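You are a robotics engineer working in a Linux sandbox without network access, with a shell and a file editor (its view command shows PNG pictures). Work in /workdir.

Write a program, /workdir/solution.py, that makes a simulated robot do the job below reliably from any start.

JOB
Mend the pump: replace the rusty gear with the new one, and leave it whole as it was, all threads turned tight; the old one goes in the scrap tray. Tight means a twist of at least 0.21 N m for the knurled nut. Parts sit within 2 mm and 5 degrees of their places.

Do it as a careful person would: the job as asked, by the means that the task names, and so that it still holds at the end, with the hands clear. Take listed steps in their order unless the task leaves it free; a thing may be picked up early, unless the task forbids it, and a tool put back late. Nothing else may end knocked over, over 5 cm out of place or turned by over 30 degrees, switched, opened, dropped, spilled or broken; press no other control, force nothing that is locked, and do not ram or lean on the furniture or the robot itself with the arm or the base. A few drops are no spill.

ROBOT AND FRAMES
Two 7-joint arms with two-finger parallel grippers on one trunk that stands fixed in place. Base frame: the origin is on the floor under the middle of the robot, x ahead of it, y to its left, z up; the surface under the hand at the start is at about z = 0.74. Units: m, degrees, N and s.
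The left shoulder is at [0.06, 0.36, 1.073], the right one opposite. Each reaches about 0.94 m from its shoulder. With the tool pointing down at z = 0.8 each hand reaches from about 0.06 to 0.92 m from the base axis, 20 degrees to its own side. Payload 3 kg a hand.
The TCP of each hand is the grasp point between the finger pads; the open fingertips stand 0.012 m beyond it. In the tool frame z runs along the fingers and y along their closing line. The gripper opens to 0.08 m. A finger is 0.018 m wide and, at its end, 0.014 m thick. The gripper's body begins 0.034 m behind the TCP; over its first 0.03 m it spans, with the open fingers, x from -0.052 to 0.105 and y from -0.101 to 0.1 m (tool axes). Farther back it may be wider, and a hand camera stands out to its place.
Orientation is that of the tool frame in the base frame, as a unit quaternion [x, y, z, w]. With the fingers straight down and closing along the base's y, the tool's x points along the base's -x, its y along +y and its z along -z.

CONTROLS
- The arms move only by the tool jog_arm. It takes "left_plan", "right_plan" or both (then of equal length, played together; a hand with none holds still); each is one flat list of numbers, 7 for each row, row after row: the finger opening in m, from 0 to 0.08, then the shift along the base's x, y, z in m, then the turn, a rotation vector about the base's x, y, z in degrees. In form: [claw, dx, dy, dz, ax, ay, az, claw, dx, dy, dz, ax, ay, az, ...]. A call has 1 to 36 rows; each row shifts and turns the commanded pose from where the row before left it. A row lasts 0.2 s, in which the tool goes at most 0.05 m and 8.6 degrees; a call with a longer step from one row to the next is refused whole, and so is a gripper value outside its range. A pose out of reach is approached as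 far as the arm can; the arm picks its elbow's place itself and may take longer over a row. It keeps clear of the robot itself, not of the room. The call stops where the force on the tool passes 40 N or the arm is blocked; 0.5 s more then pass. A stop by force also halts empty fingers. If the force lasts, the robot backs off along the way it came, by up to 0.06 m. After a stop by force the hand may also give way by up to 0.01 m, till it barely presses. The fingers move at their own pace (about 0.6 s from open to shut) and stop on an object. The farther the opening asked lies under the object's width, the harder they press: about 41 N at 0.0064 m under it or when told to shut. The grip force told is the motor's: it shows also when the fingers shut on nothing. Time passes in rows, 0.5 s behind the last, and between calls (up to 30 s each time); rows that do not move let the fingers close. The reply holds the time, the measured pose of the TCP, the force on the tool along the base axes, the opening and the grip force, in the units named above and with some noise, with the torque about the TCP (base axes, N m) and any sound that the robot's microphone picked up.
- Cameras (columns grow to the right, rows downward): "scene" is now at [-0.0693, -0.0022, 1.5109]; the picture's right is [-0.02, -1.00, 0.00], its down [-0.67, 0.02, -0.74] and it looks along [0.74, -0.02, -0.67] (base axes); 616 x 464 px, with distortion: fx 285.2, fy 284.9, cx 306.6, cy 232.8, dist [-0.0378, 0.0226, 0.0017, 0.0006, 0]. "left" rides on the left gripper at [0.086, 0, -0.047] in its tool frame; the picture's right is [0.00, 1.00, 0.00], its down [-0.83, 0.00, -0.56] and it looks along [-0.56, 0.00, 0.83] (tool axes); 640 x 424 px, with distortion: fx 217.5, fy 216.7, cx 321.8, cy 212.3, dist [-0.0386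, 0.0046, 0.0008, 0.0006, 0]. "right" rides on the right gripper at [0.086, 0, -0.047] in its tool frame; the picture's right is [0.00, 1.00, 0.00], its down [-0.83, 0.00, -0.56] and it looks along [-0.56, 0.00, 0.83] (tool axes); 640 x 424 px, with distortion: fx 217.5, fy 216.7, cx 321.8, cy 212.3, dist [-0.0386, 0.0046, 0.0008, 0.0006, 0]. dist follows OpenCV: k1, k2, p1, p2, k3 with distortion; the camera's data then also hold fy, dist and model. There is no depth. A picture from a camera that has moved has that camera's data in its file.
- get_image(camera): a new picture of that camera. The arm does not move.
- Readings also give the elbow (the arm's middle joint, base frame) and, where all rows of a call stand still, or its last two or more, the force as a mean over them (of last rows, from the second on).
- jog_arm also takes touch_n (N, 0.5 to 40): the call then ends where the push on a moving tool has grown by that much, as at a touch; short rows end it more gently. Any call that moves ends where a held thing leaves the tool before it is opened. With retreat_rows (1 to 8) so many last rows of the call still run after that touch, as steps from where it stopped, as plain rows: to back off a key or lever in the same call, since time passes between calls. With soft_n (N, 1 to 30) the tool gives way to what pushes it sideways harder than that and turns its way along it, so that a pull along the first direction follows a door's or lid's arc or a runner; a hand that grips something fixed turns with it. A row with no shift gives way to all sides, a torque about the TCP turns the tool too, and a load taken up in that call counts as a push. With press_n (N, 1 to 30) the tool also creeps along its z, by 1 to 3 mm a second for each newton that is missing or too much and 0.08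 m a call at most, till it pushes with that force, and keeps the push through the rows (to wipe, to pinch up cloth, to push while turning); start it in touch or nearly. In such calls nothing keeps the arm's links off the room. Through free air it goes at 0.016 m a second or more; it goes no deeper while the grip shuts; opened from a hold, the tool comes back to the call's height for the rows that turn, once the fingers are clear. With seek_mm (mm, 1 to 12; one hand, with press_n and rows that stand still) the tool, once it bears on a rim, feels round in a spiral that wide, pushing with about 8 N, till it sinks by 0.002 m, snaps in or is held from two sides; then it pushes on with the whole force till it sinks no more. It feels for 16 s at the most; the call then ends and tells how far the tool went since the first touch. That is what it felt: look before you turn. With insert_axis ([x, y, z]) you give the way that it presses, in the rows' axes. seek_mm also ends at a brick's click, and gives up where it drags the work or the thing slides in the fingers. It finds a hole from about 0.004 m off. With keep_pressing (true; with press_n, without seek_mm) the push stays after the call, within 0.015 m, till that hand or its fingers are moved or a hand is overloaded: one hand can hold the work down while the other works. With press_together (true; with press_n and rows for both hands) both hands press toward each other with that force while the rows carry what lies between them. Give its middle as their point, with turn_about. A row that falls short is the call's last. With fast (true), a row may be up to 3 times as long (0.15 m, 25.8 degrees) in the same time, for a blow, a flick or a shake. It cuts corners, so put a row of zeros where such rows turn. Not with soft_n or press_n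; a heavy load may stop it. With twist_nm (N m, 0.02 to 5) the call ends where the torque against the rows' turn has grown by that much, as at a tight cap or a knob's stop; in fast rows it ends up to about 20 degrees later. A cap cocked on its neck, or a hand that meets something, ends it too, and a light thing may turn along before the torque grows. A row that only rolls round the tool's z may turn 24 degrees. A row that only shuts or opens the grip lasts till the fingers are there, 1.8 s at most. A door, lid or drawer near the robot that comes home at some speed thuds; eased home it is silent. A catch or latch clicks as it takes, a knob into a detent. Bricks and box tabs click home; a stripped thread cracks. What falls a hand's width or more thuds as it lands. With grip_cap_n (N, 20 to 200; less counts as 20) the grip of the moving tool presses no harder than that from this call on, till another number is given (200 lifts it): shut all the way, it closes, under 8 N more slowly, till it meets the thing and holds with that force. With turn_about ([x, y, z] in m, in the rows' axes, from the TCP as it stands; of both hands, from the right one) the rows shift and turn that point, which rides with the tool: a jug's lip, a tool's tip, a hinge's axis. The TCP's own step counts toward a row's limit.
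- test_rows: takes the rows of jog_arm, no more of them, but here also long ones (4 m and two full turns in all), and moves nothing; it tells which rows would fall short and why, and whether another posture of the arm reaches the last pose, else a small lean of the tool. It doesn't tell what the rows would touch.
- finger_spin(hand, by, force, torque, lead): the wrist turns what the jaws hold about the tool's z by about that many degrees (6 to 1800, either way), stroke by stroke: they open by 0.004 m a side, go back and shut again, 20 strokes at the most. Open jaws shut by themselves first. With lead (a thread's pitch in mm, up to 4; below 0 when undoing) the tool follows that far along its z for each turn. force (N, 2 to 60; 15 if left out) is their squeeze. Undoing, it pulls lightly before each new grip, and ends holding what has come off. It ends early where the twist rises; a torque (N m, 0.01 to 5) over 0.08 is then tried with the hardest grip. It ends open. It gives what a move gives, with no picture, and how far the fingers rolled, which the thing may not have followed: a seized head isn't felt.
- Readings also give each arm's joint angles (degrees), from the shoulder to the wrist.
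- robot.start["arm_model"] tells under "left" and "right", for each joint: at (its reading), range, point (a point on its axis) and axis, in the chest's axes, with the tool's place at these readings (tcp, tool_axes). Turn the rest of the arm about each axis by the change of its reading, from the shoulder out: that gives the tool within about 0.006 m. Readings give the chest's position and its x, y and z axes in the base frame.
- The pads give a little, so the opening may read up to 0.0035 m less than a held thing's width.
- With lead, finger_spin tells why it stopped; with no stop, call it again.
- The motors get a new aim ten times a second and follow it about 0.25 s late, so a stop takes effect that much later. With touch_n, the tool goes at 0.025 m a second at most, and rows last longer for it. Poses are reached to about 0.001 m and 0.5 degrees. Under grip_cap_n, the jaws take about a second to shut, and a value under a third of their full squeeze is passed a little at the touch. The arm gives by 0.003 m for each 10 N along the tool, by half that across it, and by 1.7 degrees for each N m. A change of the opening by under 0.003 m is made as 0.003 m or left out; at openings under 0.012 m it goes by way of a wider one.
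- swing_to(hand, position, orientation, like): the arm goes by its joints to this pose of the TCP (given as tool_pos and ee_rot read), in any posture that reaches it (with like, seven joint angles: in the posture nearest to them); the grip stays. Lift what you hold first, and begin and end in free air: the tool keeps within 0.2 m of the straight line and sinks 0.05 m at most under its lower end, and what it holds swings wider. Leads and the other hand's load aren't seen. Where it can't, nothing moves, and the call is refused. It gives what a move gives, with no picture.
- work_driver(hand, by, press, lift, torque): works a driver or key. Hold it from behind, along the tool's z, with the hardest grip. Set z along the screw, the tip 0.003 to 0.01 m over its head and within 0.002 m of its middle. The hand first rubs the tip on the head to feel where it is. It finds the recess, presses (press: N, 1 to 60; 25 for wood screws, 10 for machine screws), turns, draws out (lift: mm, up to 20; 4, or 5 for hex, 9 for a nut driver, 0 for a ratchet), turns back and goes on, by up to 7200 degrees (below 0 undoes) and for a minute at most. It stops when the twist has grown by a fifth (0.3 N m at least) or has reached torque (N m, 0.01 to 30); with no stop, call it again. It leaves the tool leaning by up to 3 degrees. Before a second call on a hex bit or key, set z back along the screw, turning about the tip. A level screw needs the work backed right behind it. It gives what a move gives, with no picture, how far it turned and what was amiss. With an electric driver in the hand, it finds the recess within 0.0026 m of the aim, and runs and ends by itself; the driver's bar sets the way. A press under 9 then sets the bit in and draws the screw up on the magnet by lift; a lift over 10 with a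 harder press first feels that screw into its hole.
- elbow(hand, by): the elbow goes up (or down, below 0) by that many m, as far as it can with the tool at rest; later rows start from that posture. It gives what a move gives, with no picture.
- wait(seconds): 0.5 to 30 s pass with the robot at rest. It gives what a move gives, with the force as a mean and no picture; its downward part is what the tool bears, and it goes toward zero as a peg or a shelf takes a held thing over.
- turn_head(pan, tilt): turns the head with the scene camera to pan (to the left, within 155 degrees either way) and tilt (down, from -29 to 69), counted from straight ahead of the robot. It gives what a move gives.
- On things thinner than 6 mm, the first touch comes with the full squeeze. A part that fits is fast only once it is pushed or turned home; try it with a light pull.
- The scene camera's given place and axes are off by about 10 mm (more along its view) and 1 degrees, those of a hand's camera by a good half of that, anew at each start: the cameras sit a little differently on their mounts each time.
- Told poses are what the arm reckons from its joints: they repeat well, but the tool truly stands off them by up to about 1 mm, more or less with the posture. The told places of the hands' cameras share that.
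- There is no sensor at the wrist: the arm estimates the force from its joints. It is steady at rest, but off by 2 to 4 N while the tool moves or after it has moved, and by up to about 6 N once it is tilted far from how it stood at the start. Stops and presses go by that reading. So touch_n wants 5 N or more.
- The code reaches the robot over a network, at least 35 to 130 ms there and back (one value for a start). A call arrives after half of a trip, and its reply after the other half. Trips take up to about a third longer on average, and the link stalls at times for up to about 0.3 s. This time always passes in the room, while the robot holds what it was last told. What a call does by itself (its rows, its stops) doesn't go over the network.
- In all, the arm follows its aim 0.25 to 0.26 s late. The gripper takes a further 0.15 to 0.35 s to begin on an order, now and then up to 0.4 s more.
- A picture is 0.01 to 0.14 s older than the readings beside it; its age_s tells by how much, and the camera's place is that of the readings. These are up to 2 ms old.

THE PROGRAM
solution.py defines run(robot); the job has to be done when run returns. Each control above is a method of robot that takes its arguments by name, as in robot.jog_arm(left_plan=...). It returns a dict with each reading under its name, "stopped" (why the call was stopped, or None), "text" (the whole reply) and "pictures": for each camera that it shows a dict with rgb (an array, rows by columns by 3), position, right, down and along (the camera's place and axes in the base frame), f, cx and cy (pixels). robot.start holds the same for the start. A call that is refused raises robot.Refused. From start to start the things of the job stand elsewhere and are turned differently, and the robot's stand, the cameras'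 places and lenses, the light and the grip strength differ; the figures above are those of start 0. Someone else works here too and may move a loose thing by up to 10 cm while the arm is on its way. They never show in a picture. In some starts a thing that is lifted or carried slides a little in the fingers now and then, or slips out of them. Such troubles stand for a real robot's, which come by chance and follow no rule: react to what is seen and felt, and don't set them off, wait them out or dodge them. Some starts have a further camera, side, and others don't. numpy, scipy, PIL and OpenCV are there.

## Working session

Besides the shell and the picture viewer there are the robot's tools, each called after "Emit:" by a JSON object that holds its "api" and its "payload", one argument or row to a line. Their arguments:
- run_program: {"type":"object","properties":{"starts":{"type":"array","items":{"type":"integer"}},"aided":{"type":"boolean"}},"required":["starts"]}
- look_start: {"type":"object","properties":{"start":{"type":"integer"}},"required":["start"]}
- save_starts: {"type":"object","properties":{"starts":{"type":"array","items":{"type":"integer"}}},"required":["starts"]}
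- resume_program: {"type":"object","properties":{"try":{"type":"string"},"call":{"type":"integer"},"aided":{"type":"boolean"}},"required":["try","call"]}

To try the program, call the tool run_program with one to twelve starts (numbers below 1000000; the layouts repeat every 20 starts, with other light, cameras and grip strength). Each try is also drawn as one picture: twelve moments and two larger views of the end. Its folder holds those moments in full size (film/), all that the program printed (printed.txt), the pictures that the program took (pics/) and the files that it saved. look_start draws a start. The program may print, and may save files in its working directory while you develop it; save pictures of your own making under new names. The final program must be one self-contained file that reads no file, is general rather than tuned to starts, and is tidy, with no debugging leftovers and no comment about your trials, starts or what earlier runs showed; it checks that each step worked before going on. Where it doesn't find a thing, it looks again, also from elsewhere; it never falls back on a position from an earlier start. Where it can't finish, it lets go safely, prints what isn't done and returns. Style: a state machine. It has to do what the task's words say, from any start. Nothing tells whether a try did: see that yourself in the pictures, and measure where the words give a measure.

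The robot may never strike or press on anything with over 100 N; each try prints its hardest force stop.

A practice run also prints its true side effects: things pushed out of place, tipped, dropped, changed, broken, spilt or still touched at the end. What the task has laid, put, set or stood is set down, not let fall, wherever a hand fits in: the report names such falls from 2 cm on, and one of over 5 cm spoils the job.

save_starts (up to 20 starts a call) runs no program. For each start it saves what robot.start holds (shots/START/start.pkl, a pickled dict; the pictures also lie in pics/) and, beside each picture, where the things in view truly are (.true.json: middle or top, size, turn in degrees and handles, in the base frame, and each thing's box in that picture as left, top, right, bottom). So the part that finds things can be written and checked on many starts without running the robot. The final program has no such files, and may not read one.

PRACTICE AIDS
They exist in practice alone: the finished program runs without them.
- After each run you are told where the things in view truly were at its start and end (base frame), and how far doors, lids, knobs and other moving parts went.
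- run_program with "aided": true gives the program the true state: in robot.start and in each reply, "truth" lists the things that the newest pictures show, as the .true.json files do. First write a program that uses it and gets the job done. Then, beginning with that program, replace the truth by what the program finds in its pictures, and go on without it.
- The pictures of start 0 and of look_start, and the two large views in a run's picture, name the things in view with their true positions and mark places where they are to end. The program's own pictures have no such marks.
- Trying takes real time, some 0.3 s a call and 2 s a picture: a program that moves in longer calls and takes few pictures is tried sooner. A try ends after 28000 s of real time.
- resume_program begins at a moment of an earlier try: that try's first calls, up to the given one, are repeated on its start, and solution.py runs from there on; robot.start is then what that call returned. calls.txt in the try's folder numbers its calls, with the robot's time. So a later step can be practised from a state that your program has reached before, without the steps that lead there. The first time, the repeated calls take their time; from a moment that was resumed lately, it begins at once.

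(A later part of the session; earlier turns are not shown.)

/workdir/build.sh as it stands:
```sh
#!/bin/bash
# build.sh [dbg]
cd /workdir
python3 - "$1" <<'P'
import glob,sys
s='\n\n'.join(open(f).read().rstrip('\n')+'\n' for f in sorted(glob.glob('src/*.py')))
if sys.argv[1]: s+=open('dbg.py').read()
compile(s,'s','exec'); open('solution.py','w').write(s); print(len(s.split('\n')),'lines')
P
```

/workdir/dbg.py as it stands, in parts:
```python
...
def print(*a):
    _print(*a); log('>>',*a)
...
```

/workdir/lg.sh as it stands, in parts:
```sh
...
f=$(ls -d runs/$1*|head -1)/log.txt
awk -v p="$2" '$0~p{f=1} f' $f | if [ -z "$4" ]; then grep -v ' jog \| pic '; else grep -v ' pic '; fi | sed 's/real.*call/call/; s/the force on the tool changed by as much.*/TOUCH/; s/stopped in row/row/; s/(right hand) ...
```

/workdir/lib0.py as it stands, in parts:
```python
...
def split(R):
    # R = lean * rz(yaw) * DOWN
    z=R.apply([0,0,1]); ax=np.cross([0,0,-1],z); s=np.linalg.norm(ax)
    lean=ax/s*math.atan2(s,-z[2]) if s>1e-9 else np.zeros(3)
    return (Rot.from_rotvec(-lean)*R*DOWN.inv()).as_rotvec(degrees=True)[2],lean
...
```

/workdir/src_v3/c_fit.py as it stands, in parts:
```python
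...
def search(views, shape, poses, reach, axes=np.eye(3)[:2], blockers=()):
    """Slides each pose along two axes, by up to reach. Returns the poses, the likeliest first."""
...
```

Emit:
{"api": "run_program", "payload": {
  "starts": [110,111,112,113,114,115,116,117,118,119]
}}

```text
start 110: the program ran to its end; ended at 1217 s after 527 calls; force stops 0; side effects: none; picture: runs/033_start110/film.png
truly, at the start (base frame, m): drive gear middle [0.68, -0.181, 0.798], turned -90.0 degrees; new gear middle [0.824, -0.543, 0.767], turned 68.0 degrees; wear plate middle [0.68, -0.2, 0.798], turned -90.0 degrees; pump cover middle [0.68, -0.2, 0.813], turned -90.0 degrees; knurled nut middle [0.68, -0.142, 0.832], turned -90.0 degrees; knurled nut middle [0.68, -0.258, 0.832], turned -90.0 degrees; scrap top [0.73, 0.1, 0.744], turned -90.0 degrees; scrap tray middle [0.73, 0.1, 0.755], turned -90.0 degrees; gear pump leaflet middle [0.959, -0.092, 0.873], turned -82.0 degrees; gear block middle [0.74, -0.44, 0.752], turned -90.0 degrees
truly, at the end (base frame, m): drive gear middle [0.68, -0.181, 0.799], turned -90.0 degrees; wear plate middle [0.68, -0.2, 0.798], turned -90.0 degrees; pump cover middle [0.68, -0.2, 0.813], turned -90.0 degrees; knurled nut middle [0.68, -0.142, 0.832], turned 114.0 degrees; knurled nut middle [0.68, -0.258, 0.832], turned 90.0 degrees; rusty gear middle [0.714, 0.071, 0.771], turned -90.0 degrees; scrap top [0.73, 0.1, 0.744], turned -90.0 degrees
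The right hand takes the shaft-side nut to the table.
The right hand takes the far nut to the table.
The right hand takes the cover to the table.
The right hand takes the wear plate to the table.
The right hand takes the rusty gear to the tray.
The right hand takes the new gear to its seat.
The right hand takes the wear plate to its seat.
The right hand takes the cover to its seat.
The right hand takes the far nut to its seat.
The right hand takes the shaft-side nut to its seat.
Done: the new gear is in, the pump is whole and tight, the rusty gear is in the tray.

start 111: the program ran to its end; ended at 1252 s after 556 calls; force stops 0; side effects: none; picture: runs/033_start111/film.png
truly, at the start (base frame, m): drive gear middle [0.63, -0.081, 0.798], turned -90.0 degrees; new gear middle [0.777, -0.342, 0.767], turned -131.0 degrees; wear plate middle [0.63, -0.1, 0.798], turned -90.0 degrees; pump cover middle [0.63, -0.1, 0.813], turned -90.0 degrees; knurled nut middle [0.63, -0.042, 0.832], turned -90.0 degrees; knurled nut middle [0.63, -0.158, 0.832], turned -90.0 degrees; scrap top [0.68, 0.2, 0.744], turned -90.0 degrees; scrap tray middle [0.68, 0.2, 0.755], turned -90.0 degrees; gear block middle [0.69, -0.34, 0.752], turned -90.0 degrees
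truly, at the end (base frame, m): drive gear middle [0.63, -0.081, 0.799], turned -89.0 degrees; wear plate middle [0.63, -0.1, 0.798], turned -90.0 degrees; pump cover middle [0.63, -0.1, 0.813], turned -90.0 degrees; knurled nut middle [0.63, -0.042, 0.832], turned 81.0 degrees; knurled nut middle [0.63, -0.158, 0.832], turned 56.0 degrees; rusty gear middle [0.681, 0.171, 0.771], turned 165.0 degrees; scrap top [0.68, 0.2, 0.744], turned -90.0 degrees
The right hand takes the shaft-side nut to the table.
The right hand takes the far nut to the table.
The right hand takes the cover to the table.
The right hand takes the wear plate to the table.
The right hand takes the rusty gear to the tray.
The right hand takes the new gear to its seat.
The right hand takes the wear plate to its seat.
The wear plate is no longer where it was.
The right hand takes the wear plate to its seat.
The right hand takes the cover to its seat.
The right hand takes the far nut to its seat.
The right hand takes the shaft-side nut to its seat.
Done: the new gear is in, the pump is whole and tight, the rusty gear is in the tray.

start 112: the program ran to its end; ended at 1296 s after 520 calls; force stops 0; side effects: none; picture: runs/033_start112/film.png
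truly, at the start (base frame, m): drive gear middle [0.63, -0.081, 0.798], turned -90.0 degrees; new gear middle [0.733, -0.112, 0.767], turned -104.0 degrees; wear plate middle [0.63, -0.1, 0.798], turned -90.0 degrees; pump cover middle [0.63, -0.1, 0.813], turned -90.0 degrees; knurled nut middle [0.63, -0.042, 0.832], turned -90.0 degrees; knurled nut middle [0.63, -0.158, 0.832], turned -90.0 degrees; scrap top [0.68, 0.2, 0.744], turned -90.0 degrees; gear block middle [0.69, -0.34, 0.752], turned -90.0 degrees; scrap tray middle [0.68, 0.2, 0.755], turned -90.0 degrees
truly, at the end (base frame, m): drive gear middle [0.63, -0.081, 0.799], turned -90.0 degrees; wear plate middle [0.63, -0.1, 0.798], turned -90.0 degrees; pump cover middle [0.63, -0.1, 0.813], turned -90.0 degrees; knurled nut middle [0.63, -0.042, 0.832], turned 72.0 degrees; knurled nut middle [0.63, -0.158, 0.832], turned 84.0 degrees; rusty gear middle [0.681, 0.17, 0.771], turned 71.0 degrees; scrap top [0.68, 0.2, 0.744], turned -90.0 degrees
The right hand takes the shaft-side nut to the table.
The right hand takes the far nut to the table.
Trouble in CARRY: the right hand stopped in row 11 (right hand): the held thing left the tool; the commanded pose is now the measured one
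The right hand takes the cover to the table.
The right hand takes the wear plate to the table.
The right hand takes the rusty gear to the tray.
The right hand takes the new gear to its seat.
The right hand takes the wear plate to its seat.
The right hand takes the cover to its seat.
The right hand takes the far nut to its seat.
The right hand takes the shaft-side nut to its seat.
Done: the new gear is in, the pump is whole and tight, the rusty gear is in the tray.

start 113: the program ran to its end; ended at 1292 s after 546 calls; force stops 0; side effects: none; picture: runs/033_start113/film.png
truly, at the start (base frame, m): drive gear middle [0.68, 0.019, 0.798], turned -90.0 degrees; new gear middle [0.798, 0.093, 0.767], turned -139.0 degrees; wear plate middle [0.68, 0.0, 0.798], turned -90.0 degrees; pump cover middle [0.68, 0.0, 0.813], turned -90.0 degrees; knurled nut middle [0.68, 0.058, 0.832], turned -90.0 degrees; knurled nut middle [0.68, -0.058, 0.832], turned -90.0 degrees; scrap top [0.73, 0.3, 0.744], turned -90.0 degrees; gear block middle [0.74, -0.24, 0.752], turned -90.0 degrees; scrap tray middle [0.73, 0.3, 0.755], turned -90.0 degrees
truly, at the end (base frame, m): drive gear middle [0.68, 0.019, 0.799], turned -85.0 degrees; new gear middle [0.68, -0.02, 0.787], turned -148.0 degrees; wear plate middle [0.68, 0.0, 0.798], turned -90.0 degrees; pump cover middle [0.68, 0.0, 0.813], turned -90.0 degrees; knurled nut middle [0.68, 0.058, 0.833], turned 7.0 degrees; knurled nut middle [0.68, -0.058, 0.832], turned 76.0 degrees; rusty gear middle [0.731, 0.301, 0.771], turned -106.0 degrees; scrap top [0.73, 0.3, 0.744], turned -90.0 degrees
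The right hand takes the shaft-side nut to the table.
The right hand takes the far nut to the table.
The right hand takes the cover to the table.
The right hand takes the wear plate to the table.
The left hand takes the rusty gear to the tray.
The left hand takes the new gear to its seat.
The right hand takes the wear plate to its seat.
Trouble in CARRY: the right hand stopped in row 10 (right hand): the held thing left the tool; the commanded pose is now the measured one
The right hand draws the wear plate clear.
The right hand takes the wear plate to its seat.
The right hand takes the cover to its seat.
The right hand takes the far nut to its seat.
The right hand takes the shaft-side nut to its seat.
Done: the new gear is in, the pump is whole and tight, the rusty gear is in the tray.

start 114: the program ran to its end; ended at 1543 s after 637 calls; force stops 0; side effects: none; picture: runs/033_start114/film.png
truly, at the start (base frame, m): drive gear middle [0.73, -0.131, 0.798], turned -90.0 degrees; new gear middle [0.718, -0.348, 0.767], turned -40.0 degrees; wear plate middle [0.73, -0.15, 0.798], turned -90.0 degrees; pump cover middle [0.73, -0.15, 0.813], turned -90.0 degrees; knurled nut middle [0.73, -0.092, 0.832], turned -90.0 degrees; knurled nut middle [0.73, -0.208, 0.832], turned -90.0 degrees; scrap top [0.78, 0.15, 0.744], turned -90.0 degrees; scrap tray middle [0.78, 0.15, 0.755], turned -90.0 degrees
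truly, at the end (base frame, m): drive gear middle [0.73, -0.131, 0.799], turned -91.0 degrees; wear plate middle [0.73, -0.15, 0.798], turned -90.0 degrees; pump cover middle [0.73, -0.15, 0.813], turned -90.0 degrees; knurled nut middle [0.73, -0.092, 0.832], turned 16.0 degrees; knurled nut middle [0.73, -0.208, 0.832], turned 87.0 degrees; rusty gear middle [0.781, 0.12, 0.771], turned -75.0 degrees; scrap top [0.78, 0.15, 0.744], turned -90.0 degrees
The right hand takes the shaft-side nut to the table.
The right hand takes the far nut to the table.
The right hand takes the cover to the table.
The right hand takes the wear plate to the table.
The right hand takes the rusty gear to the tray.
Trouble in CARRY: the rusty gear cannot be put in the tray as it is held
The right hand takes the rusty gear to the tray.
Trouble in CARRY: the rusty gear cannot be put in the tray as it is held
The right hand takes the rusty gear to the tray.
Trouble in CARRY: the rusty gear cannot be put in the tray as it is held
The right hand takes the rusty gear to the tray.
The right hand takes the new gear to its seat.
The right hand takes the wear plate to its seat.
The right hand takes the cover to its seat.
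The right hand takes the far nut to its seat.
The right hand takes the shaft-side nut to its seat.
Done: the new gear is in, the pump is whole and tight, the rusty gear is in the tray.

start 115: the program ran to its end; ended at 1492 s after 640 calls; force stops 0; side effects: none; picture: runs/033_start115/film.png
truly, at the start (base frame, m): drive gear middle [0.63, -0.031, 0.798], turned -90.0 degrees; new gear middle [0.739, -0.129, 0.767], turned -21.0 degrees; wear plate middle [0.63, -0.05, 0.798], turned -90.0 degrees; pump cover middle [0.63, -0.05, 0.813], turned -90.0 degrees; knurled nut middle [0.63, 0.008, 0.832], turned -90.0 degrees; knurled nut middle [0.63, -0.108, 0.832], turned -90.0 degrees; scrap top [0.68, 0.25, 0.744], turned -90.0 degrees; gear block middle [0.69, -0.29, 0.752], turned -90.0 degrees; scrap tray middle [0.68, 0.25, 0.755], turned -90.0 degrees; gear pump leaflet middle [0.943, -0.014, 0.873], turned -75.0 degrees
truly, at the end (base frame, m): drive gear middle [0.63, -0.031, 0.799], turned -90.0 degrees; new gear middle [0.63, -0.07, 0.787], turned -7.0 degrees; wear plate middle [0.63, -0.05, 0.798], turned -90.0 degrees; pump cover middle [0.63, -0.05, 0.813], turned -90.0 degrees; knurled nut middle [0.63, 0.008, 0.832], turned -163.0 degrees; knurled nut middle [0.63, -0.108, 0.832], turned 90.0 degrees; rusty gear middle [0.68, 0.223, 0.771], turned 172.0 degrees; scrap top [0.68, 0.25, 0.744], turned -90.0 degrees
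The right hand takes the shaft-side nut to the table.
The right hand takes the far nut to the table.
The right hand takes the cover to the table.
The right hand takes the wear plate to the table.
Trouble in CARRY: the right hand stopped in row 16 (right hand): the held thing left the tool; the commanded pose is now the measured one
The right hand takes the rusty gear to the tray.
The right hand takes the new gear to its seat.
Trouble in LIFT: the right hand stopped in row 6 (right hand): the held thing left the tool; the commanded pose is now the measured one
The right hand takes the new gear to its seat.
The right hand takes the wear plate to its seat.
The wear plate has not got to its seat; trying again.
The right hand takes the cover to its seat.
The right hand takes the far nut to its seat.
The right hand takes the shaft-side nut to its seat.
Trouble in CARRY: the right hand stopped in row 13 (right hand): the held thing left the tool; the commanded pose is now the measured one
The right hand takes the shaft-side nut to the table.
The right hand takes the shaft-side nut to the table.
The right hand takes the shaft-side nut to its seat.
Done: the new gear is in, the pump is whole and tight, the rusty gear is in the tray.

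start 116: the program ran to its end; ended at 1342 s after 546 calls; force stops 0; side effects: none; picture: runs/033_start116/film.png
truly, at the start (base frame, m): drive gear middle [0.63, -0.081, 0.798], turned -90.0 degrees; new gear middle [0.731, -0.079, 0.767], turned -176.0 degrees; wear plate middle [0.63, -0.1, 0.798], turned -90.0 degrees; pump cover middle [0.63, -0.1, 0.813], turned -90.0 degrees; knurled nut middle [0.63, -0.042, 0.832], turned -90.0 degrees; knurled nut middle [0.63, -0.158, 0.832], turned -90.0 degrees; scrap top [0.68, 0.2, 0.744], turned -90.0 degrees; scrap tray middle [0.68, 0.2, 0.755], turned -90.0 degrees; gear block middle [0.69, -0.34, 0.752], turned -90.0 degrees; gear pump leaflet middle [0.881, -0.105, 0.873], turned -92.0 degrees
truly, at the end (base frame, m): drive gear middle [0.63, -0.081, 0.799], turned -90.0 degrees; new gear middle [0.63, -0.12, 0.787], turned -172.0 degrees; wear plate middle [0.63, -0.1, 0.798], turned -90.0 degrees; pump cover middle [0.63, -0.1, 0.813], turned -90.0 degrees; knurled nut middle [0.63, -0.042, 0.832], turned 64.0 degrees; knurled nut middle [0.63, -0.158, 0.832], turned -176.0 degrees; rusty gear middle [0.681, 0.171, 0.771], turned 71.0 degrees; scrap top [0.68, 0.2, 0.744], turned -90.0 degrees
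The right hand takes the shaft-side nut to the table.
Trouble in CARRY: the right hand stopped in row 22 (right hand): the held thing left the tool; the commanded pose is now the measured one
The right hand takes the far nut to the table.
The right hand takes the cover to the table.
The right hand takes the wear plate to the table.
Trouble in CARRY: the right hand stopped in row 7 (right hand): the held thing left the tool; the commanded pose is now the measured one
The right hand takes the rusty gear to the tray.
The right hand takes the new gear to its seat.
The right hand draws the wear plate clear.
The right hand takes the wear plate to its seat.
The right hand takes the cover to its seat.
The right hand takes the far nut to its seat.
The right hand takes the shaft-side nut to its seat.
Done: the new gear is in, the pump is whole and tight, the rusty gear is in the tray.

start 117: the program ran to its end; ended at 1266 s after 567 calls; force stops 0; side effects: none; picture: runs/033_start117/film.png
truly, at the start (base frame, m): drive gear middle [0.63, -0.131, 0.798], turned -90.0 degrees; new gear middle [0.845, -0.366, 0.767], turned -55.0 degrees; wear plate middle [0.63, -0.15, 0.798], turned -90.0 degrees; pump cover middle [0.63, -0.15, 0.813], turned -90.0 degrees; knurled nut middle [0.63, -0.092, 0.832], turned -90.0 degrees; knurled nut middle [0.63, -0.208, 0.832], turned -90.0 degrees; scrap top [0.68, 0.15, 0.744], turned -90.0 degrees; gear block middle [0.69, -0.39, 0.752], turned -90.0 degrees; scrap tray middle [0.68, 0.15, 0.755], turned -90.0 degrees
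truly, at the end (base frame, m): drive gear middle [0.63, -0.131, 0.799], turned -90.0 degrees; new gear middle [0.63, -0.17, 0.787], turned -63.0 degrees; wear plate middle [0.63, -0.15, 0.798], turned -90.0 degrees; pump cover middle [0.63, -0.15, 0.813], turned -90.0 degrees; knurled nut middle [0.63, -0.092, 0.832], turned 68.0 degrees; knurled nut middle [0.63, -0.208, 0.832], turned 94.0 degrees; rusty gear middle [0.679, 0.119, 0.771], turned -92.0 degrees; scrap top [0.68, 0.15, 0.744], turned -90.0 degrees
The right hand takes the shaft-side nut to the table.
The right hand takes the far nut to the table.
The right hand takes the cover to the table.
The right hand takes the wear plate to the table.
The right hand takes the rusty gear to the tray.
The right hand takes the new gear to its seat.
The right hand takes the wear plate to its seat.
The right hand takes the cover to its seat.
The right hand takes the far nut to its seat.
The right hand takes the shaft-side nut to its seat.
Done: the new gear is in, the pump is whole and tight, the rusty gear is in the tray.

start 118: the program ran to its end; ended at 1187 s after 525 calls; force stops 0; side effects: none; picture: runs/033_start118/film.png
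truly, at the start (base frame, m): drive gear middle [0.63, -0.131, 0.798], turned -90.0 degrees; new gear middle [0.588, -0.367, 0.767], turned -71.0 degrees; wear plate middle [0.63, -0.15, 0.798], turned -90.0 degrees; pump cover middle [0.63, -0.15, 0.813], turned -90.0 degrees; knurled nut middle [0.63, -0.092, 0.832], turned -90.0 degrees; knurled nut middle [0.63, -0.208, 0.832], turned -90.0 degrees; scrap top [0.68, 0.15, 0.744], turned -90.0 degrees; gear block middle [0.69, -0.39, 0.752], turned -90.0 degrees; scrap tray middle [0.68, 0.15, 0.755], turned -90.0 degrees; gear pump leaflet middle [0.848, -0.25, 0.873], turned -93.0 degrees
truly, at the end (base frame, m): drive gear middle [0.63, -0.131, 0.799], turned -90.0 degrees; new gear middle [0.63, -0.17, 0.787], turned -63.0 degrees; wear plate middle [0.63, -0.15, 0.798], turned -90.0 degrees; pump cover middle [0.63, -0.15, 0.813], turned -90.0 degrees; knurled nut middle [0.63, -0.092, 0.832], turned 75.0 degrees; knurled nut middle [0.63, -0.208, 0.832], turned 83.0 degrees; rusty gear middle [0.682, 0.119, 0.771], turned -91.0 degrees; scrap top [0.68, 0.15, 0.744], turned -90.0 degrees
The right hand takes the shaft-side nut to the table.
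The right hand takes the far nut to the table.
The right hand takes the cover to the table.
The right hand takes the wear plate to the table.
The right hand takes the rusty gear to the tray.
The right hand takes the new gear to its seat.
The right hand takes the wear plate to its seat.
The right hand takes the cover to its seat.
The right hand takes the far nut to its seat.
The right hand takes the shaft-side nut to its seat.
Done: the new gear is in, the pump is whole and tight, the rusty gear is in the tray.

start 119: the program ran to its end; ended at 965 s after 376 calls; force stops 0; side effects: none; picture: runs/033_start119/film.png
truly, at the start (base frame, m): drive gear middle [0.73, -0.131, 0.798], turned -90.0 degrees; new gear middle [0.801, -0.514, 0.767], turned -20.0 degrees; wear plate middle [0.73, -0.15, 0.798], turned -90.0 degrees; pump cover middle [0.73, -0.15, 0.813], turned -90.0 degrees; knurled nut middle [0.73, -0.092, 0.832], turned -90.0 degrees; knurled nut middle [0.73, -0.208, 0.832], turned -90.0 degrees; scrap top [0.78, 0.15, 0.744], turned -90.0 degrees; scrap tray middle [0.78, 0.15, 0.755], turned -90.0 degrees
truly, at the end (base frame, m): drive gear middle [0.73, -0.131, 0.798], turned -90.0 degrees; new gear middle [0.782, -0.422, 0.792], turned -36.0 degrees; wear plate middle [0.583, -0.057, 0.744], turned -60.0 degrees; pump cover middle [0.582, -0.238, 0.751], turned -90.0 degrees; knurled nut middle [0.584, -0.452, 0.756], turned -35.0 degrees; knurled nut middle [0.581, -0.381, 0.756], turned -19.0 degrees; rusty gear middle [0.779, 0.123, 0.771], turned 180.0 degrees; scrap top [0.78, 0.15, 0.744], turned -90.0 degrees
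The right hand takes the shaft-side nut to the table.
The right hand takes the far nut to the table.
The right hand takes the cover to the table.
The right hand takes the wear plate to the table.
The right hand takes the rusty gear to the tray.
The right hand takes the new gear to its seat.
Trouble in CARRY: the right hand stopped in row 12 (right hand): the held thing left the tool; the commanded pose is now the measured one
Trouble in DRAG: no hand can take or draw the new gear as it lies
Trouble in DRAG: no hand can take or draw the new gear as it lies
Trouble in DRAG: no hand can take or draw the new gear as it lies
Trouble in DRAG: no hand can take or draw the new gear as it lies
Trouble in DRAG: no hand can take or draw the new gear as it lies
Trouble in DRAG: no hand can take or draw the new gear as it lies
Trouble in DRAG: no hand can take or draw the new gear as it lies
Trouble in DRAG: no hand can take or draw the new gear as it lies
Trouble in DRAG: no hand can take or draw the new gear as it lies
Trouble in DRAG: no hand can take or draw the new gear as it lies
Trouble in DRAG: no hand can take or draw the new gear as it lies
Trouble in DRAG: no hand can take or draw the new gear as it lies
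Trouble in DRAG: no hand can take or draw the new gear as it lies
Not done: not in place, or not tight: new gear, wear plate, cover, far nut, shaft-side nut
```

```bash
cd /workdir; ls runs/033_start119/pics | tail -34 | tr '\n' ' '; tail -45 runs/033_start113/calls.txt | cut -c1-200; python3 - <<'E'
import glob,cv2,numpy as np
f=sorted(glob.glob('/workdir/runs/033_start119/pics/*.png'))
ims=[cv2.rotate(cv2.imread(x),cv2.ROTATE_180) for x in (f[-28],f[-27],f[-3],f[-2])]
cv2.imwrite('/tmp/v.png',np.vstack([np.hstack(ims[:2]),np.hstack(ims[2:])]))
E
```

```text
389_right.json 389_right.png 391_right.json 391_right.png 393_right.json 393_right.png 395_right.json 395_right.png 397_right.json 397_right.png 400_right.json 400_right.png 402_right.json 402_right.png 404_right.json 404_right.png 406_right.json 406_right.png 408_right.json 408_right.png 410_right.json 410_right.png 412_right.json 412_right.png 414_right.json 414_right.png 416_right.json 416_right.png 418_right.json 418_right.png 420_right.json 420_right.png 423_right.json 423_right.png 502 1161.7 s jog_arm
503 1167.5 s jog_arm
504 1168.7 s jog_arm
505 1172.9 s jog_arm
506 1174.1 s jog_arm
507 1179.9 s jog_arm
508 1181.1 s jog_arm
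509 1186.9 s jog_arm
510 1187.9 s jog_arm
511 1193.7 s jog_arm
512 1194.5 s jog_arm
513 1201.0 s jog_arm
514 1205.2 s jog_arm
515 1206.4 s jog_arm
516 1212.2 s jog_arm
517 1213.0 s jog_arm
518 1214.6 s jog_arm
519 1220.0 s jog_arm
520 1221.2 s jog_arm
521 1227.0 s jog_arm
522 1228.4 s jog_arm
523 1230.0 s jog_arm
524 1231.2 s jog_arm
525 1234.2 s jog_arm
526 1235.6 s jog_arm
527 1244.2 s jog_arm
528 1245.2 s jog_arm
529 1248.6 s jog_arm
530 1249.8 s jog_arm
531 1252.5 s jog_arm
532 1253.5 s jog_arm
533 1256.3 s jog_arm
534 1257.5 s jog_arm
535 1264.7 s jog_arm
536 1265.7 s jog_arm
537 1269.1 s jog_arm
538 1270.3 s jog_arm
539 1273.2 s jog_arm
540 1274.5 s jog_arm
541 1276.1 s jog_arm
542 1278.5 s jog_arm
543 1278.6 s get_image
544 1284.2 s jog_arm
545 1284.3 s get_image
546 1291.5 s jog_arm
```

View /tmp/v.png

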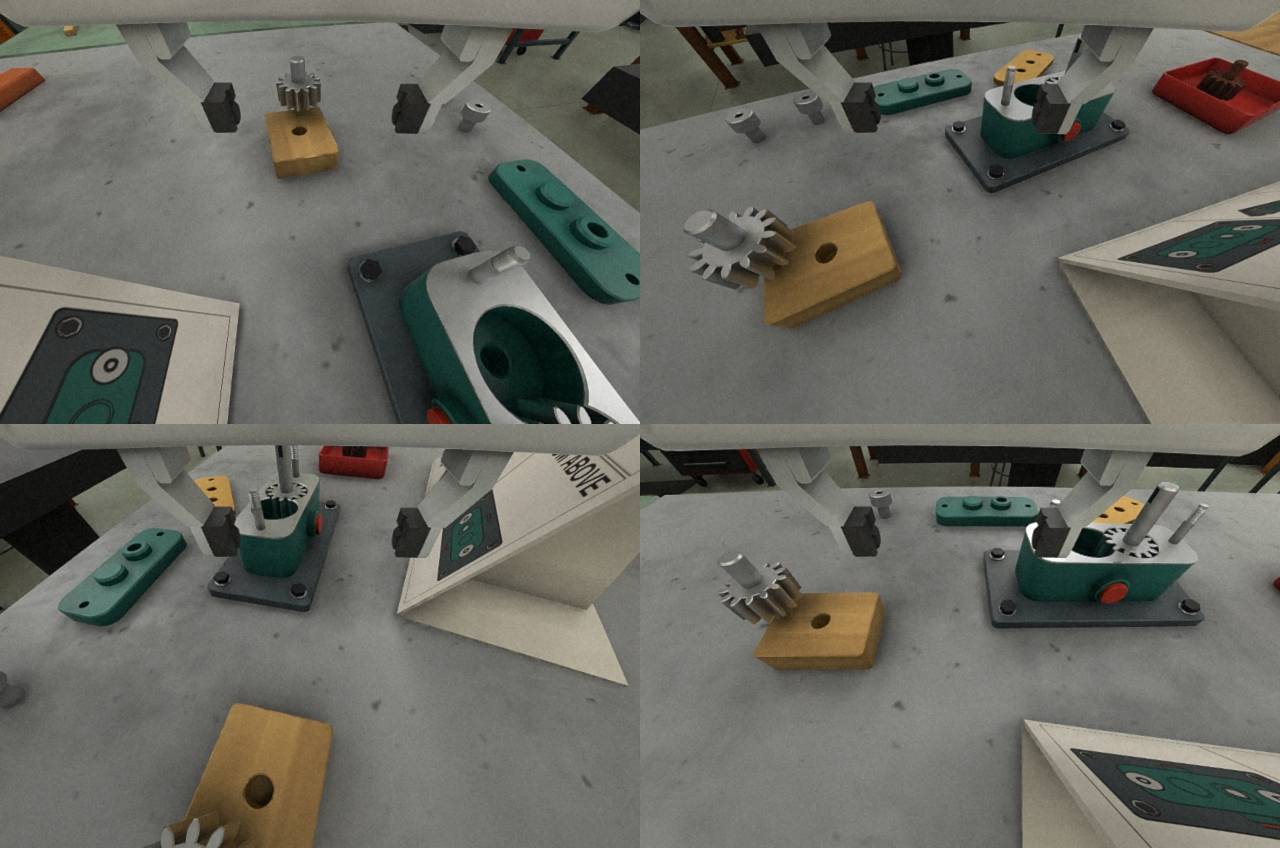

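```bash
cd /workdir; ./build.sh dbg
```

```text
2335 lines
```

Emit:
{"api": "run_program", "payload": {
  "starts": [119,113,114],
  "aided": true
}}

```text
start 119: the program ran to its end; ended at 1317 s after 563 calls; force stops 0; side effects: none; picture: runs/034_start119/film.png
truly, at the start (base frame, m): drive gear middle [0.73, -0.131, 0.798], turned -90.0 degrees; new gear middle [0.801, -0.514, 0.767], turned -20.0 degrees; wear plate middle [0.73, -0.15, 0.798], turned -90.0 degrees; pump cover middle [0.73, -0.15, 0.813], turned -90.0 degrees; knurled nut middle [0.73, -0.092, 0.832], turned -90.0 degrees; knurled nut middle [0.73, -0.208, 0.832], turned -90.0 degrees; scrap top [0.78, 0.15, 0.744], turned -90.0 degrees; scrap tray middle [0.78, 0.15, 0.755], turned -90.0 degrees
truly, at the end (base frame, m): drive gear middle [0.73, -0.131, 0.799], turned -86.0 degrees; wear plate middle [0.73, -0.15, 0.798], turned -90.0 degrees; pump cover middle [0.73, -0.15, 0.813], turned -90.0 degrees; knurled nut middle [0.73, -0.092, 0.832], turned 8.0 degrees; knurled nut middle [0.73, -0.208, 0.832], turned 80.0 degrees; rusty gear middle [0.78, 0.121, 0.771], turned 180.0 degrees; scrap top [0.78, 0.15, 0.744], turned -90.0 degrees
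The right hand takes the shaft-side nut to the table.
The right hand takes the far nut to the table.
The right hand takes the cover to the table.
The right hand takes the wear plate to the table.
The right hand takes the rusty gear to the tray.
The right hand takes the new gear to its seat.
The right hand takes the wear plate to its seat.
The right hand takes the cover to its seat.
The right hand takes the far nut to its seat.
The right hand takes the shaft-side nut to its seat.
Done: the new gear is in, the pump is whole and tight, the rusty gear is in the tray.

start 113: the program ran to its end; ended at 1297 s after 529 calls; force stops 0; side effects: none; picture: runs/034_start113/film.png
truly, at the start (base frame, m): drive gear middle [0.68, 0.019, 0.798], turned -90.0 degrees; new gear middle [0.798, 0.093, 0.767], turned -139.0 degrees; wear plate middle [0.68, 0.0, 0.798], turned -90.0 degrees; pump cover middle [0.68, 0.0, 0.813], turned -90.0 degrees; knurled nut middle [0.68, 0.058, 0.832], turned -90.0 degrees; knurled nut middle [0.68, -0.058, 0.832], turned -90.0 degrees; scrap top [0.73, 0.3, 0.744], turned -90.0 degrees; gear block middle [0.74, -0.24, 0.752], turned -90.0 degrees; scrap tray middle [0.73, 0.3, 0.755], turned -90.0 degrees
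truly, at the end (base frame, m): drive gear middle [0.68, 0.019, 0.799], turned -90.0 degrees; new gear middle [0.68, -0.02, 0.787], turned -144.0 degrees; wear plate middle [0.68, 0.0, 0.798], turned -90.0 degrees; pump cover middle [0.68, 0.0, 0.813], turned -90.0 degrees; knurled nut middle [0.68, 0.058, 0.832], turned -137.0 degrees; knurled nut middle [0.68, -0.058, 0.832], turned 63.0 degrees; rusty gear middle [0.732, 0.299, 0.771], turned -105.0 degrees; scrap top [0.73, 0.3, 0.744], turned -90.0 degrees
The right hand takes the shaft-side nut to the table.
The right hand takes the far nut to the table.
The right hand takes the cover to the table.
The right hand takes the wear plate to the table.
The left hand takes the rusty gear to the tray.
The left hand takes the new gear to its seat.
The right hand takes the wear plate to its seat.
The right hand takes the cover to its seat.
The right hand takes the far nut to its seat.
The right hand takes the shaft-side nut to its seat.
Done: the new gear is in, the pump is whole and tight, the rusty gear is in the tray.

start 114: the program ran to its end; ended at 1316 s after 565 calls; force stops 0; side effects: none; picture: runs/034_start114/film.png
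truly, at the start (base frame, m): drive gear middle [0.73, -0.131, 0.798], turned -90.0 degrees; new gear middle [0.718, -0.348, 0.767], turned -40.0 degrees; wear plate middle [0.73, -0.15, 0.798], turned -90.0 degrees; pump cover middle [0.73, -0.15, 0.813], turned -90.0 degrees; knurled nut middle [0.73, -0.092, 0.832], turned -90.0 degrees; knurled nut middle [0.73, -0.208, 0.832], turned -90.0 degrees; scrap top [0.78, 0.15, 0.744], turned -90.0 degrees; scrap tray middle [0.78, 0.15, 0.755], turned -90.0 degrees
truly, at the end (base frame, m): drive gear middle [0.73, -0.131, 0.799], turned -88.0 degrees; wear plate middle [0.73, -0.15, 0.798], turned -90.0 degrees; pump cover middle [0.73, -0.15, 0.813], turned -90.0 degrees; knurled nut middle [0.73, -0.092, 0.832], turned -17.0 degrees; knurled nut middle [0.73, -0.208, 0.832], turned 163.0 degrees; rusty gear middle [0.761, 0.119, 0.771], turned -150.0 degrees; scrap top [0.78, 0.15, 0.744], turned -90.0 degrees
The right hand takes the shaft-side nut to the table.
Trouble in CARRY: the right hand stopped in row 24 (right hand): the held thing left the tool; the commanded pose is now the measured one
The right hand takes the far nut to the table.
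The right hand takes the cover to the table.
The right hand takes the wear plate to the table.
The right hand takes the rusty gear to the tray.
The right hand takes the new gear to its seat.
The right hand takes the wear plate to its seat.
The right hand takes the cover to its seat.
The right hand takes the far nut to its seat.
The right hand takes the shaft-side nut to the table.
The right hand takes the shaft-side nut to its seat.
Done: the new gear is in, the pump is whole and tight, the rusty gear is in the tray.
```

```bash
cd /workdir; for r in runs/032_* runs/034_*; do echo $r $(grep 'identify \(block\|tray\)' $r/log.txt | awk '$1<200{print $3,$4}' | tr '\n' ' '); done; grep -h 'identify .*nut.*seat-miss' runs/034*/log.txt | awk '$1>900' | cut -c1-220; grep -h 'wound' runs/034_start113/log.txt | tail -22 | cut -c1-110
```

```text
runs/032_start100 tray 0.82 block 0.78
runs/032_start101 tray 0.79 block 0.77
runs/032_start102 tray 0.76 block 0.72
runs/032_start103 tray 0.77 block 0.77
runs/032_start104 tray 0.71 block 0.76
runs/032_start105 tray 0.79 block 0.77
runs/032_start106 tray 0.75 block 0.73
runs/032_start107 tray 0.75 block 0.75
runs/032_start108 tray 0.75 block 0.81
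runs/032_start109 tray 0.77 block 0.77
runs/034_start113 tray 0.78 block 0.70
runs/034_start114 tray 0.80 block 0.80
runs/034_start119 tray 0.75 block 0.77
1074.0   identify far nut 0.76 near [680.6 -57.5 832.1] (679.9,-56.6,815.8) tilt 1.1 yaw -149.9 0.76@1 0.1s  | truth-est [-0.1 -1.2  0.5] tilt 0 yaw 63.0 seat-miss [-0.7  0.9 -0.3]
1287.3   identify shaft-side nut 0.69 near [679.8  58.5 832.2] (679.1,58.1,815.7) tilt 1.2 yaw 36.8 0.69@1 0.1s  | truth-est [ 0.7 -0.4  0.5] tilt 0 yaw -137.0 seat-miss [-0.7 -0.4 -0.3]
1062.0   identify far nut 0.84 near [ 729.9 -208.   832.1] (730.2,-207.0,815.7) tilt 0.9 yaw -14.2 0.84@1 0.1s  | truth-est [-0.1 -0.8  0.5] tilt 0 yaw 163.0 seat-miss [ 0.3  0.9 -0.2]
1307.5   identify shaft-side nut 0.79 near [729.8 -92.  832. ] (729.7,-92.4,815.6) tilt 1.2 yaw 82.9 0.79@1 0.1s  | truth-est [0.3 0.  0.6] tilt 0 yaw -17.0 seat-miss [-0.2 -0.4 -0.3]
1036.7   identify far nut 0.79 near [ 730.1 -208.5  832.1] (730.0,-208.3,815.9) tilt 0.2 yaw -93.2 0.79@0 0.1s  | truth-est [0.1 0.4 0.4] tilt 0 yaw 80.0 seat-miss [-0.1  0.2 -0.1]
1308.3   identify shaft-side nut 0.86 near [730.6 -92.5 832.1] (730.3,-92.8,815.8) tilt 0.6 yaw -168.8 0.86@1 0.1s  | truth-est [-0.3  0.7  0.4] tilt 0 yaw 8.0 seat-miss [-0.3 -0.3 -0.1]
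 952.2   wound True est z 835.8 grip 42.9  | truth-est [-0.6 -0.5  0.5] tilt 0 yaw -52.0
 964.9   wound True est z 834.7 grip 43.2  | truth-est [-0.6 -0.5  0.5] tilt 0 yaw -1.0
 978.1   wound True est z 833.7 grip 42.6  | truth-est [-0.6 -0.5 -0.4] tilt 0 yaw 52.0
 997.3   wound False est z 832.8 grip 43.3  | truth-est [-0.6 -0.5  0.4] tilt 0 yaw 170.0
1014.2   wound True est z 832.6 grip 43.1  | truth-est [-0.6 -0.5 -0.4] tilt 0 yaw 110.0
1023.8   wound True est z 832.5 grip 42.9  | truth-est [-0.6 -0.5 -0.3] tilt 0 yaw 91.0
1044.2   wound True est z 832.3 grip 42.9  | truth-est [-0.6 -0.5 -0.1] tilt 0 yaw 63.0
1051.8   wound False est z 832.3 grip 43.3  | truth-est [-0.6 -0.5 -0.1] tilt 0 yaw 63.0
1058.6   wound False est z 832.3 grip 42.8  | truth-est [-0.6 -0.5 -0.1] tilt 0 yaw 62.0
1064.7   wound False est z 832.3 grip 43.0  | truth-est [-0.6 -0.5 -0.1] tilt 0 yaw 63.0
1117.5   wound False est z 839.8 grip 42.9  | truth-est [ 0.2 -0.5  0.4] tilt 0 yaw 177.0
1135.3   wound True est z 838.8 grip 42.8  | truth-est [ 0.2 -0.5  0.5] tilt 0 yaw -131.0
1149.9   wound True est z 837.7 grip 43.2  | truth-est [ 0.2 -0.5 -0.4] tilt 0 yaw -80.0
1167.1   wound True est z 836.6 grip 43.1  | truth-est [ 0.2 -0.5 -0.4] tilt 0 yaw -28.0
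1181.9   wound True est z 835.5 grip 43.2  | truth-est [ 0.2 -0.5 -0.3] tilt 0 yaw 24.0
1197.3   wound True est z 834.5 grip 43.2  | truth-est [ 0.2 -0.5 -0.2] tilt 0 yaw 76.0
1214.3   wound True est z 833.4 grip 43.2  | truth-est [ 0.2 -0.5 -0.2] tilt 0 yaw 128.0
1238.6   wound False est z 832.6 grip 42.9  | truth-est [ 0.2 -0.5 -0.3] tilt 0 yaw -117.0
1249.3   wound False est z 832.5 grip 42.9  | truth-est [ 0.2 -0.5 -0.3] tilt 0 yaw -130.0
1260.6   wound False est z 832.5 grip 42.6  | truth-est [ 0.2 -0.5 -0.3] tilt 0 yaw -130.0
1270.8   wound False est z 832.4 grip 43.1  | truth-est [ 0.2 -0.5 -0.2] tilt 0 yaw -137.0
1277.3   wound False est z 832.4 grip 42.2  | truth-est [ 0.2 -0.5 -0.2] tilt 0 yaw -137.0
```

```bash
cd /workdir; cat t_map3.py; python3 - <<'E'
import glob,cv2,numpy as np
ims=[]
for r in ('033_start113','034_start113'):
    f=sorted(glob.glob(f'/workdir/runs/{r}/pics/*.png'))
    ims+=[cv2.rotate(cv2.imread(x),cv2.ROTATE_180) for x in f[-2:]]
cv2.imwrite('/tmp/v.png',np.vstack([np.hstack(ims[:2]),np.hstack(ims[2:])]))
E
```

```text
from t_plan import *
def table_of(r,upto):
    M=run_meta(r); b=run_bench(run_view(r,upto,M)); last={M[k]['hand']:M[k] for k in sorted(M)}
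    ks=sorted(M); used=set(n for a,ns,p,o in IDS[r] for n in ns)
    for k in ks:
        for key in ('grey','mount'): M[k][key]=last[M[k]['hand']][key]
    for i,k in enumerate(ks):
        if M[k]['pump'] is not None and k<=upto and (k<40 or k in used) and not M[k]['load']:
            nxt=ks[min(i+2,len(ks)-1)] if k>=40 else [n for n in ks if n>=40][0]
            b.table.add(run_view(r,k,M),run_bench(run_view(r,nxt,M)).solids())
    return b,M
if __name__=='__main__':
  ims=[]
  for r,n in zip(sys.argv[1::2],sys.argv[2::2]):
    b,M=table_of(r,int(n)); t=b.table; im=np.dstack([t.bare*120,(t.room>0)*120,t.behind_known*120]).astype(np.uint8)
    im=cv2.resize(im,None,fx=3,fy=3,interpolation=cv2.INTER_NEAREST)
    for P,col in ((t.bank,None),(b.obstacles().solid_points,(255,255,255))):
        for p in P:
            i,j=((p-t.cells[0,0])[:2]/CELL*3).astype(int); cv2.circle(im,(int(j),int(i)),2 if col is None else 0,col or (0,min(255,int(60+(p[2]-t.z)*2000)),255),-1)
    ims.append(im[::-1,::-1][250:720,200:850])
  cv2.imwrite('v/map.png',np.hstack(ims))
```

View /tmp/v.png

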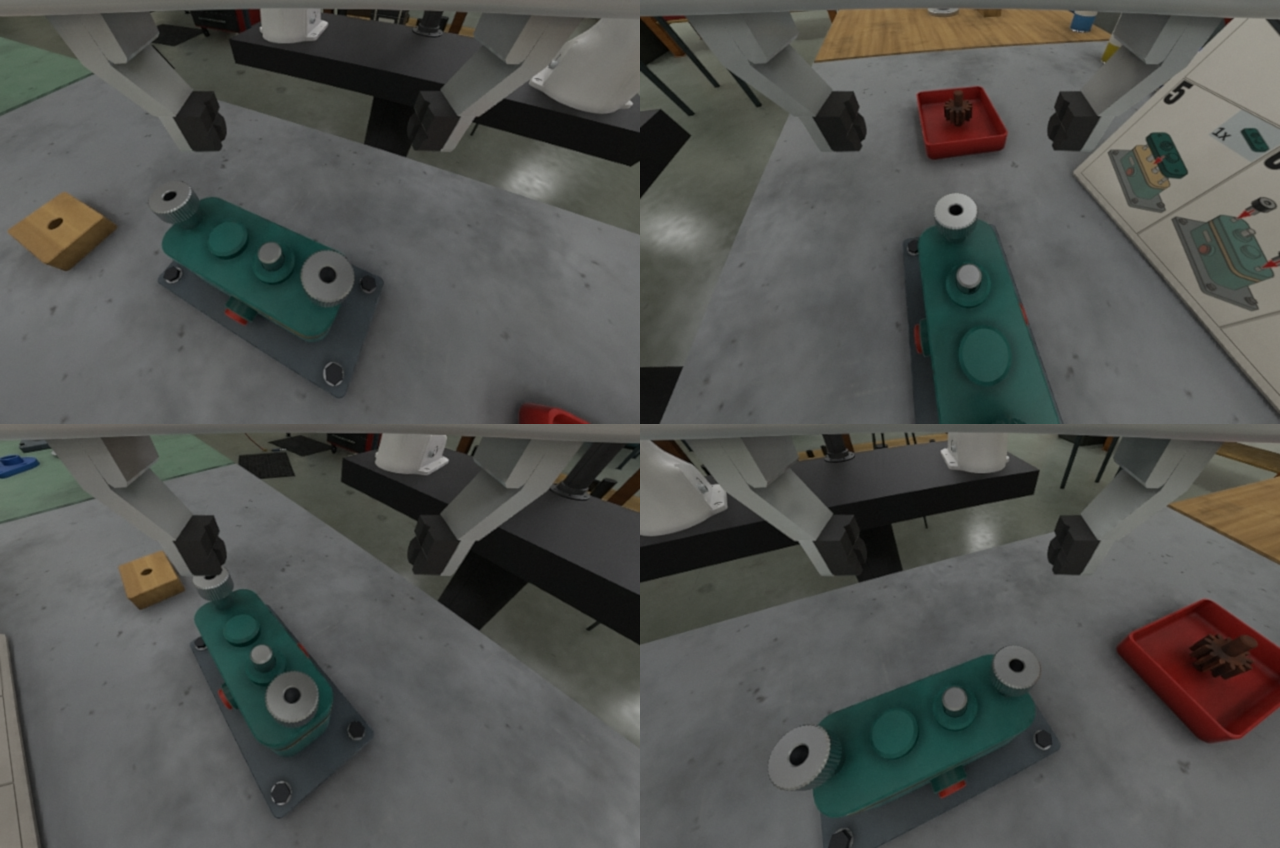

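```bash
cd /workdir; awk '$1>975 && $1<1066 || $1>1214 && $1<1280' runs/034_start113/log.txt | grep 'twist_nm\|==\|wound' | sed 's/real.*call/call/; s/the torque grew.*//; s/stopped in row/row/; s/(right hand): //; s/  */ /g; s/err.*q/q/' | cut -c1-190; python3 - <<'E'
import re,glob,collections
print('tighten stops: row of each wind (F=firm, S=snug; - = ran through)')
for f in sorted(glob.glob('/workdir/runs/03[24]*/log.txt')):
    out=[];on=False
    for l in open(f):
        if '==' in l:
            if on: out.append('|')
            on='TIGHTEN' in l
        elif on and 'twist_nm' in l:
            m=re.search(r'row (\d+)',l); out.append(('F' if '0.5}' in l else 'S')+(m.group(1) if m else '-'))
    print(f.split('/')[-2],*out)
E
```

```text
 978.1 jog r 18 {'twist_nm': 0.5} (680.6,-57.1,841.0) yaw -83.4 lean [ 0.1 -0.4] gap 27.9 F [3.6 1. 1. ] q 60 51 -42 92 41 53 87 
 978.1 wound True est z 833.7 grip 42.6 | truth-est [-0.6 -0.5 -0.4] tilt 0 yaw 52.0
 997.3 jog r 48 {'twist_nm': 0.25} (680.3,-57.6,839.9) yaw -18.2 lean [ 0.3 -0.2] gap 27.6 F [2.9 3. 1.5] q 53 47 -32 92 31 50 27 STOP row 2 
 997.3 wound False est z 832.8 grip 43.3 | truth-est [-0.6 -0.5 0.4] tilt 0 yaw 170.0
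1006.6 == TIGHTEN far nut SEAT call 413
1014.2 jog r 34 {'twist_nm': 0.5} (680.4,-57.8,839.9) yaw 164.9 lean [0. 0.3] gap 27.9 F [-1.5 2. 1.1] q 26 41 0 93 1 46 -139 
1014.2 wound True est z 832.6 grip 43.1 | truth-est [-0.6 -0.5 -0.4] tilt 0 yaw 110.0
1023.8 jog r 13 {'twist_nm': 0.25} (680.7,-57.7,839.8) yaw 205.2 lean [-0.2 0.3] gap 27.6 F [4.8 2.5 1.6] q 20 42 7 93 -7 46 -175 
1023.8 wound True est z 832.5 grip 42.9 | truth-est [-0.6 -0.5 -0.3] tilt 0 yaw 91.0
1044.2 jog r 33 {'twist_nm': 0.5} (680.3,-57.8,840.2) yaw 165.5 lean [0. 0.2] gap 27.9 F [ 1.7 2.6 -0.1] q 26 41 0 93 1 46 -140 
1044.2 wound True est z 832.3 grip 42.9 | truth-est [-0.6 -0.5 -0.1] tilt 0 yaw 63.0
1051.8 jog r 13 {'twist_nm': 0.25} (680.4,-57.9,840.3) yaw 224.3 lean [0.1 0. ] gap 27.9 F [-0.6 1.4 2.3] q 17 42 10 93 -9 46 -193 STOP row 3 
1051.8 wound False est z 832.3 grip 43.3 | truth-est [-0.6 -0.5 -0.1] tilt 0 yaw 63.0
1058.6 jog r 33 {'twist_nm': 0.5} (680.8,-57.8,839.6) yaw 221.0 lean [ 0. -0.1] gap 27.9 F [ 4.8 -0.6 1. ] q 18 42 10 93 -9 46 -190 STOP row 4 
1058.6 wound False est z 832.3 grip 42.8 | truth-est [-0.6 -0.5 -0.1] tilt 0 yaw 62.0
1064.7 jog r 13 {'twist_nm': 0.25} (680.9,-57.6,840.1) yaw 225.2 lean [ 0. -0.1] gap 27.9 F [-0.7 0.6 3.2] q 17 42 11 93 -10 46 -193 STOP row 3 
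1064.7 wound False est z 832.3 grip 43.0 | truth-est [-0.6 -0.5 -0.1] tilt 0 yaw 63.0
1064.7 == RELEASE far nut SEAT call 434
1214.3 jog r 18 {'twist_nm': 0.5} (679.8,59.1,841.5) yaw -75.0 lean [-0.1 -0.2] gap 27.9 F [2.3 5.7 1.3] q 56 57 -33 72 32 59 94 
1214.3 wound True est z 833.4 grip 43.2 | truth-est [ 0.2 -0.5 -0.2] tilt 0 yaw 128.0
1238.6 jog r 48 {'twist_nm': 0.25} (679.6,58.9,840.2) yaw -11.8 lean [ 0.1 -0. ] gap 27.9 F [ 2.4 -0.2 0.2] q 51 55 -24 73 24 57 35 STOP row 2 
1238.6 wound False est z 832.6 grip 42.9 | truth-est [ 0.2 -0.5 -0.3] tilt 0 yaw -117.0
1246.2 == TIGHTEN shaft-side nut SEAT call 508
1249.3 jog r 33 {'twist_nm': 0.5} (679.8,58.5,839.7) yaw 220.2 lean [ 0. -0.1] gap 27.9 F [ 2.3 -2. 0.9] q 23 53 16 74 -16 55 -179 STOP row 9 
1249.3 wound False est z 832.5 grip 42.9 | truth-est [ 0.2 -0.5 -0.3] tilt 0 yaw -130.0
1260.6 jog r 13 {'twist_nm': 0.25} (679.9,58.5,840.0) yaw 233.0 lean [ 0.1 -0.1] gap 27.9 F [2.2 3.3 0.5] q 21 54 19 74 -18 56 -190 STOP row 3 
1260.6 wound False est z 832.5 grip 42.6 | truth-est [ 0.2 -0.5 -0.3] tilt 0 yaw -130.0
1270.8 jog r 33 {'twist_nm': 0.5} (679.9,58.6,840.0) yaw 214.3 lean [-0. 0.1] gap 27.6 F [ 4.5 -0.1 0. ] q 23 53 16 73 -16 56 -173 STOP row 12 
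1270.8 wound False est z 832.4 grip 43.1 | truth-est [ 0.2 -0.5 -0.2] tilt 0 yaw -137.0
1277.3 jog r 13 {'twist_nm': 0.25} (680.1,58.7,839.8) yaw 231.3 lean [-0.1 -0. ] gap 27.6 F [3.3 4.1 0.9] q 20 54 19 73 -19 56 -188 STOP row 4 
1277.3 wound False est z 832.4 grip 42.2 | truth-est [ 0.2 -0.5 -0.2] tilt 0 yaw -137.0
1277.3 == RELEASE shaft-side nut SEAT call 521
tighten stops: row of each wind (F=firm, S=snug; - = ran through)
032_start100 F- S- F- S- F- S- F29 S3 F4 S5 | F- S3 F10 S5 |
032_start101 F6 S3 F4 S3 | F6 S3 F- S4 |
032_start102 F7 S3 F7 S3 | F10 S4 F4 S4 |
032_start103 F13 S3 F4 S5 | F11 S3 F7 S3 |
032_start104 F12 S4 F3 S4 | F4 S3 F4 S3 |
032_start105 F- S- F20 S4 F4 S3 | F4 S3 F4 S3 |
032_start106 F5 S2 F3 S4 | F5 S3 F- S3 |
032_start107 F20 S3 F3 S4 | F14 S4 F3 S3 |
032_start108 F- S- F- S- F- S- F14 S3 F4 S4 | F18 S4 F3 S3 |
032_start109 F8 S3 F3 S3 | F7 S3 F3 S3 |
034_start113 F- S- F- S3 F4 S3 | F9 S3 F12 S4 |
034_start114 F8 S3 F3 S3 | F4 S4 F- S3 |
034_start119 F11 S3 F3 S3 | F- S- F- S- F- S8 F- S- F8 S10 F4 S2 |
```

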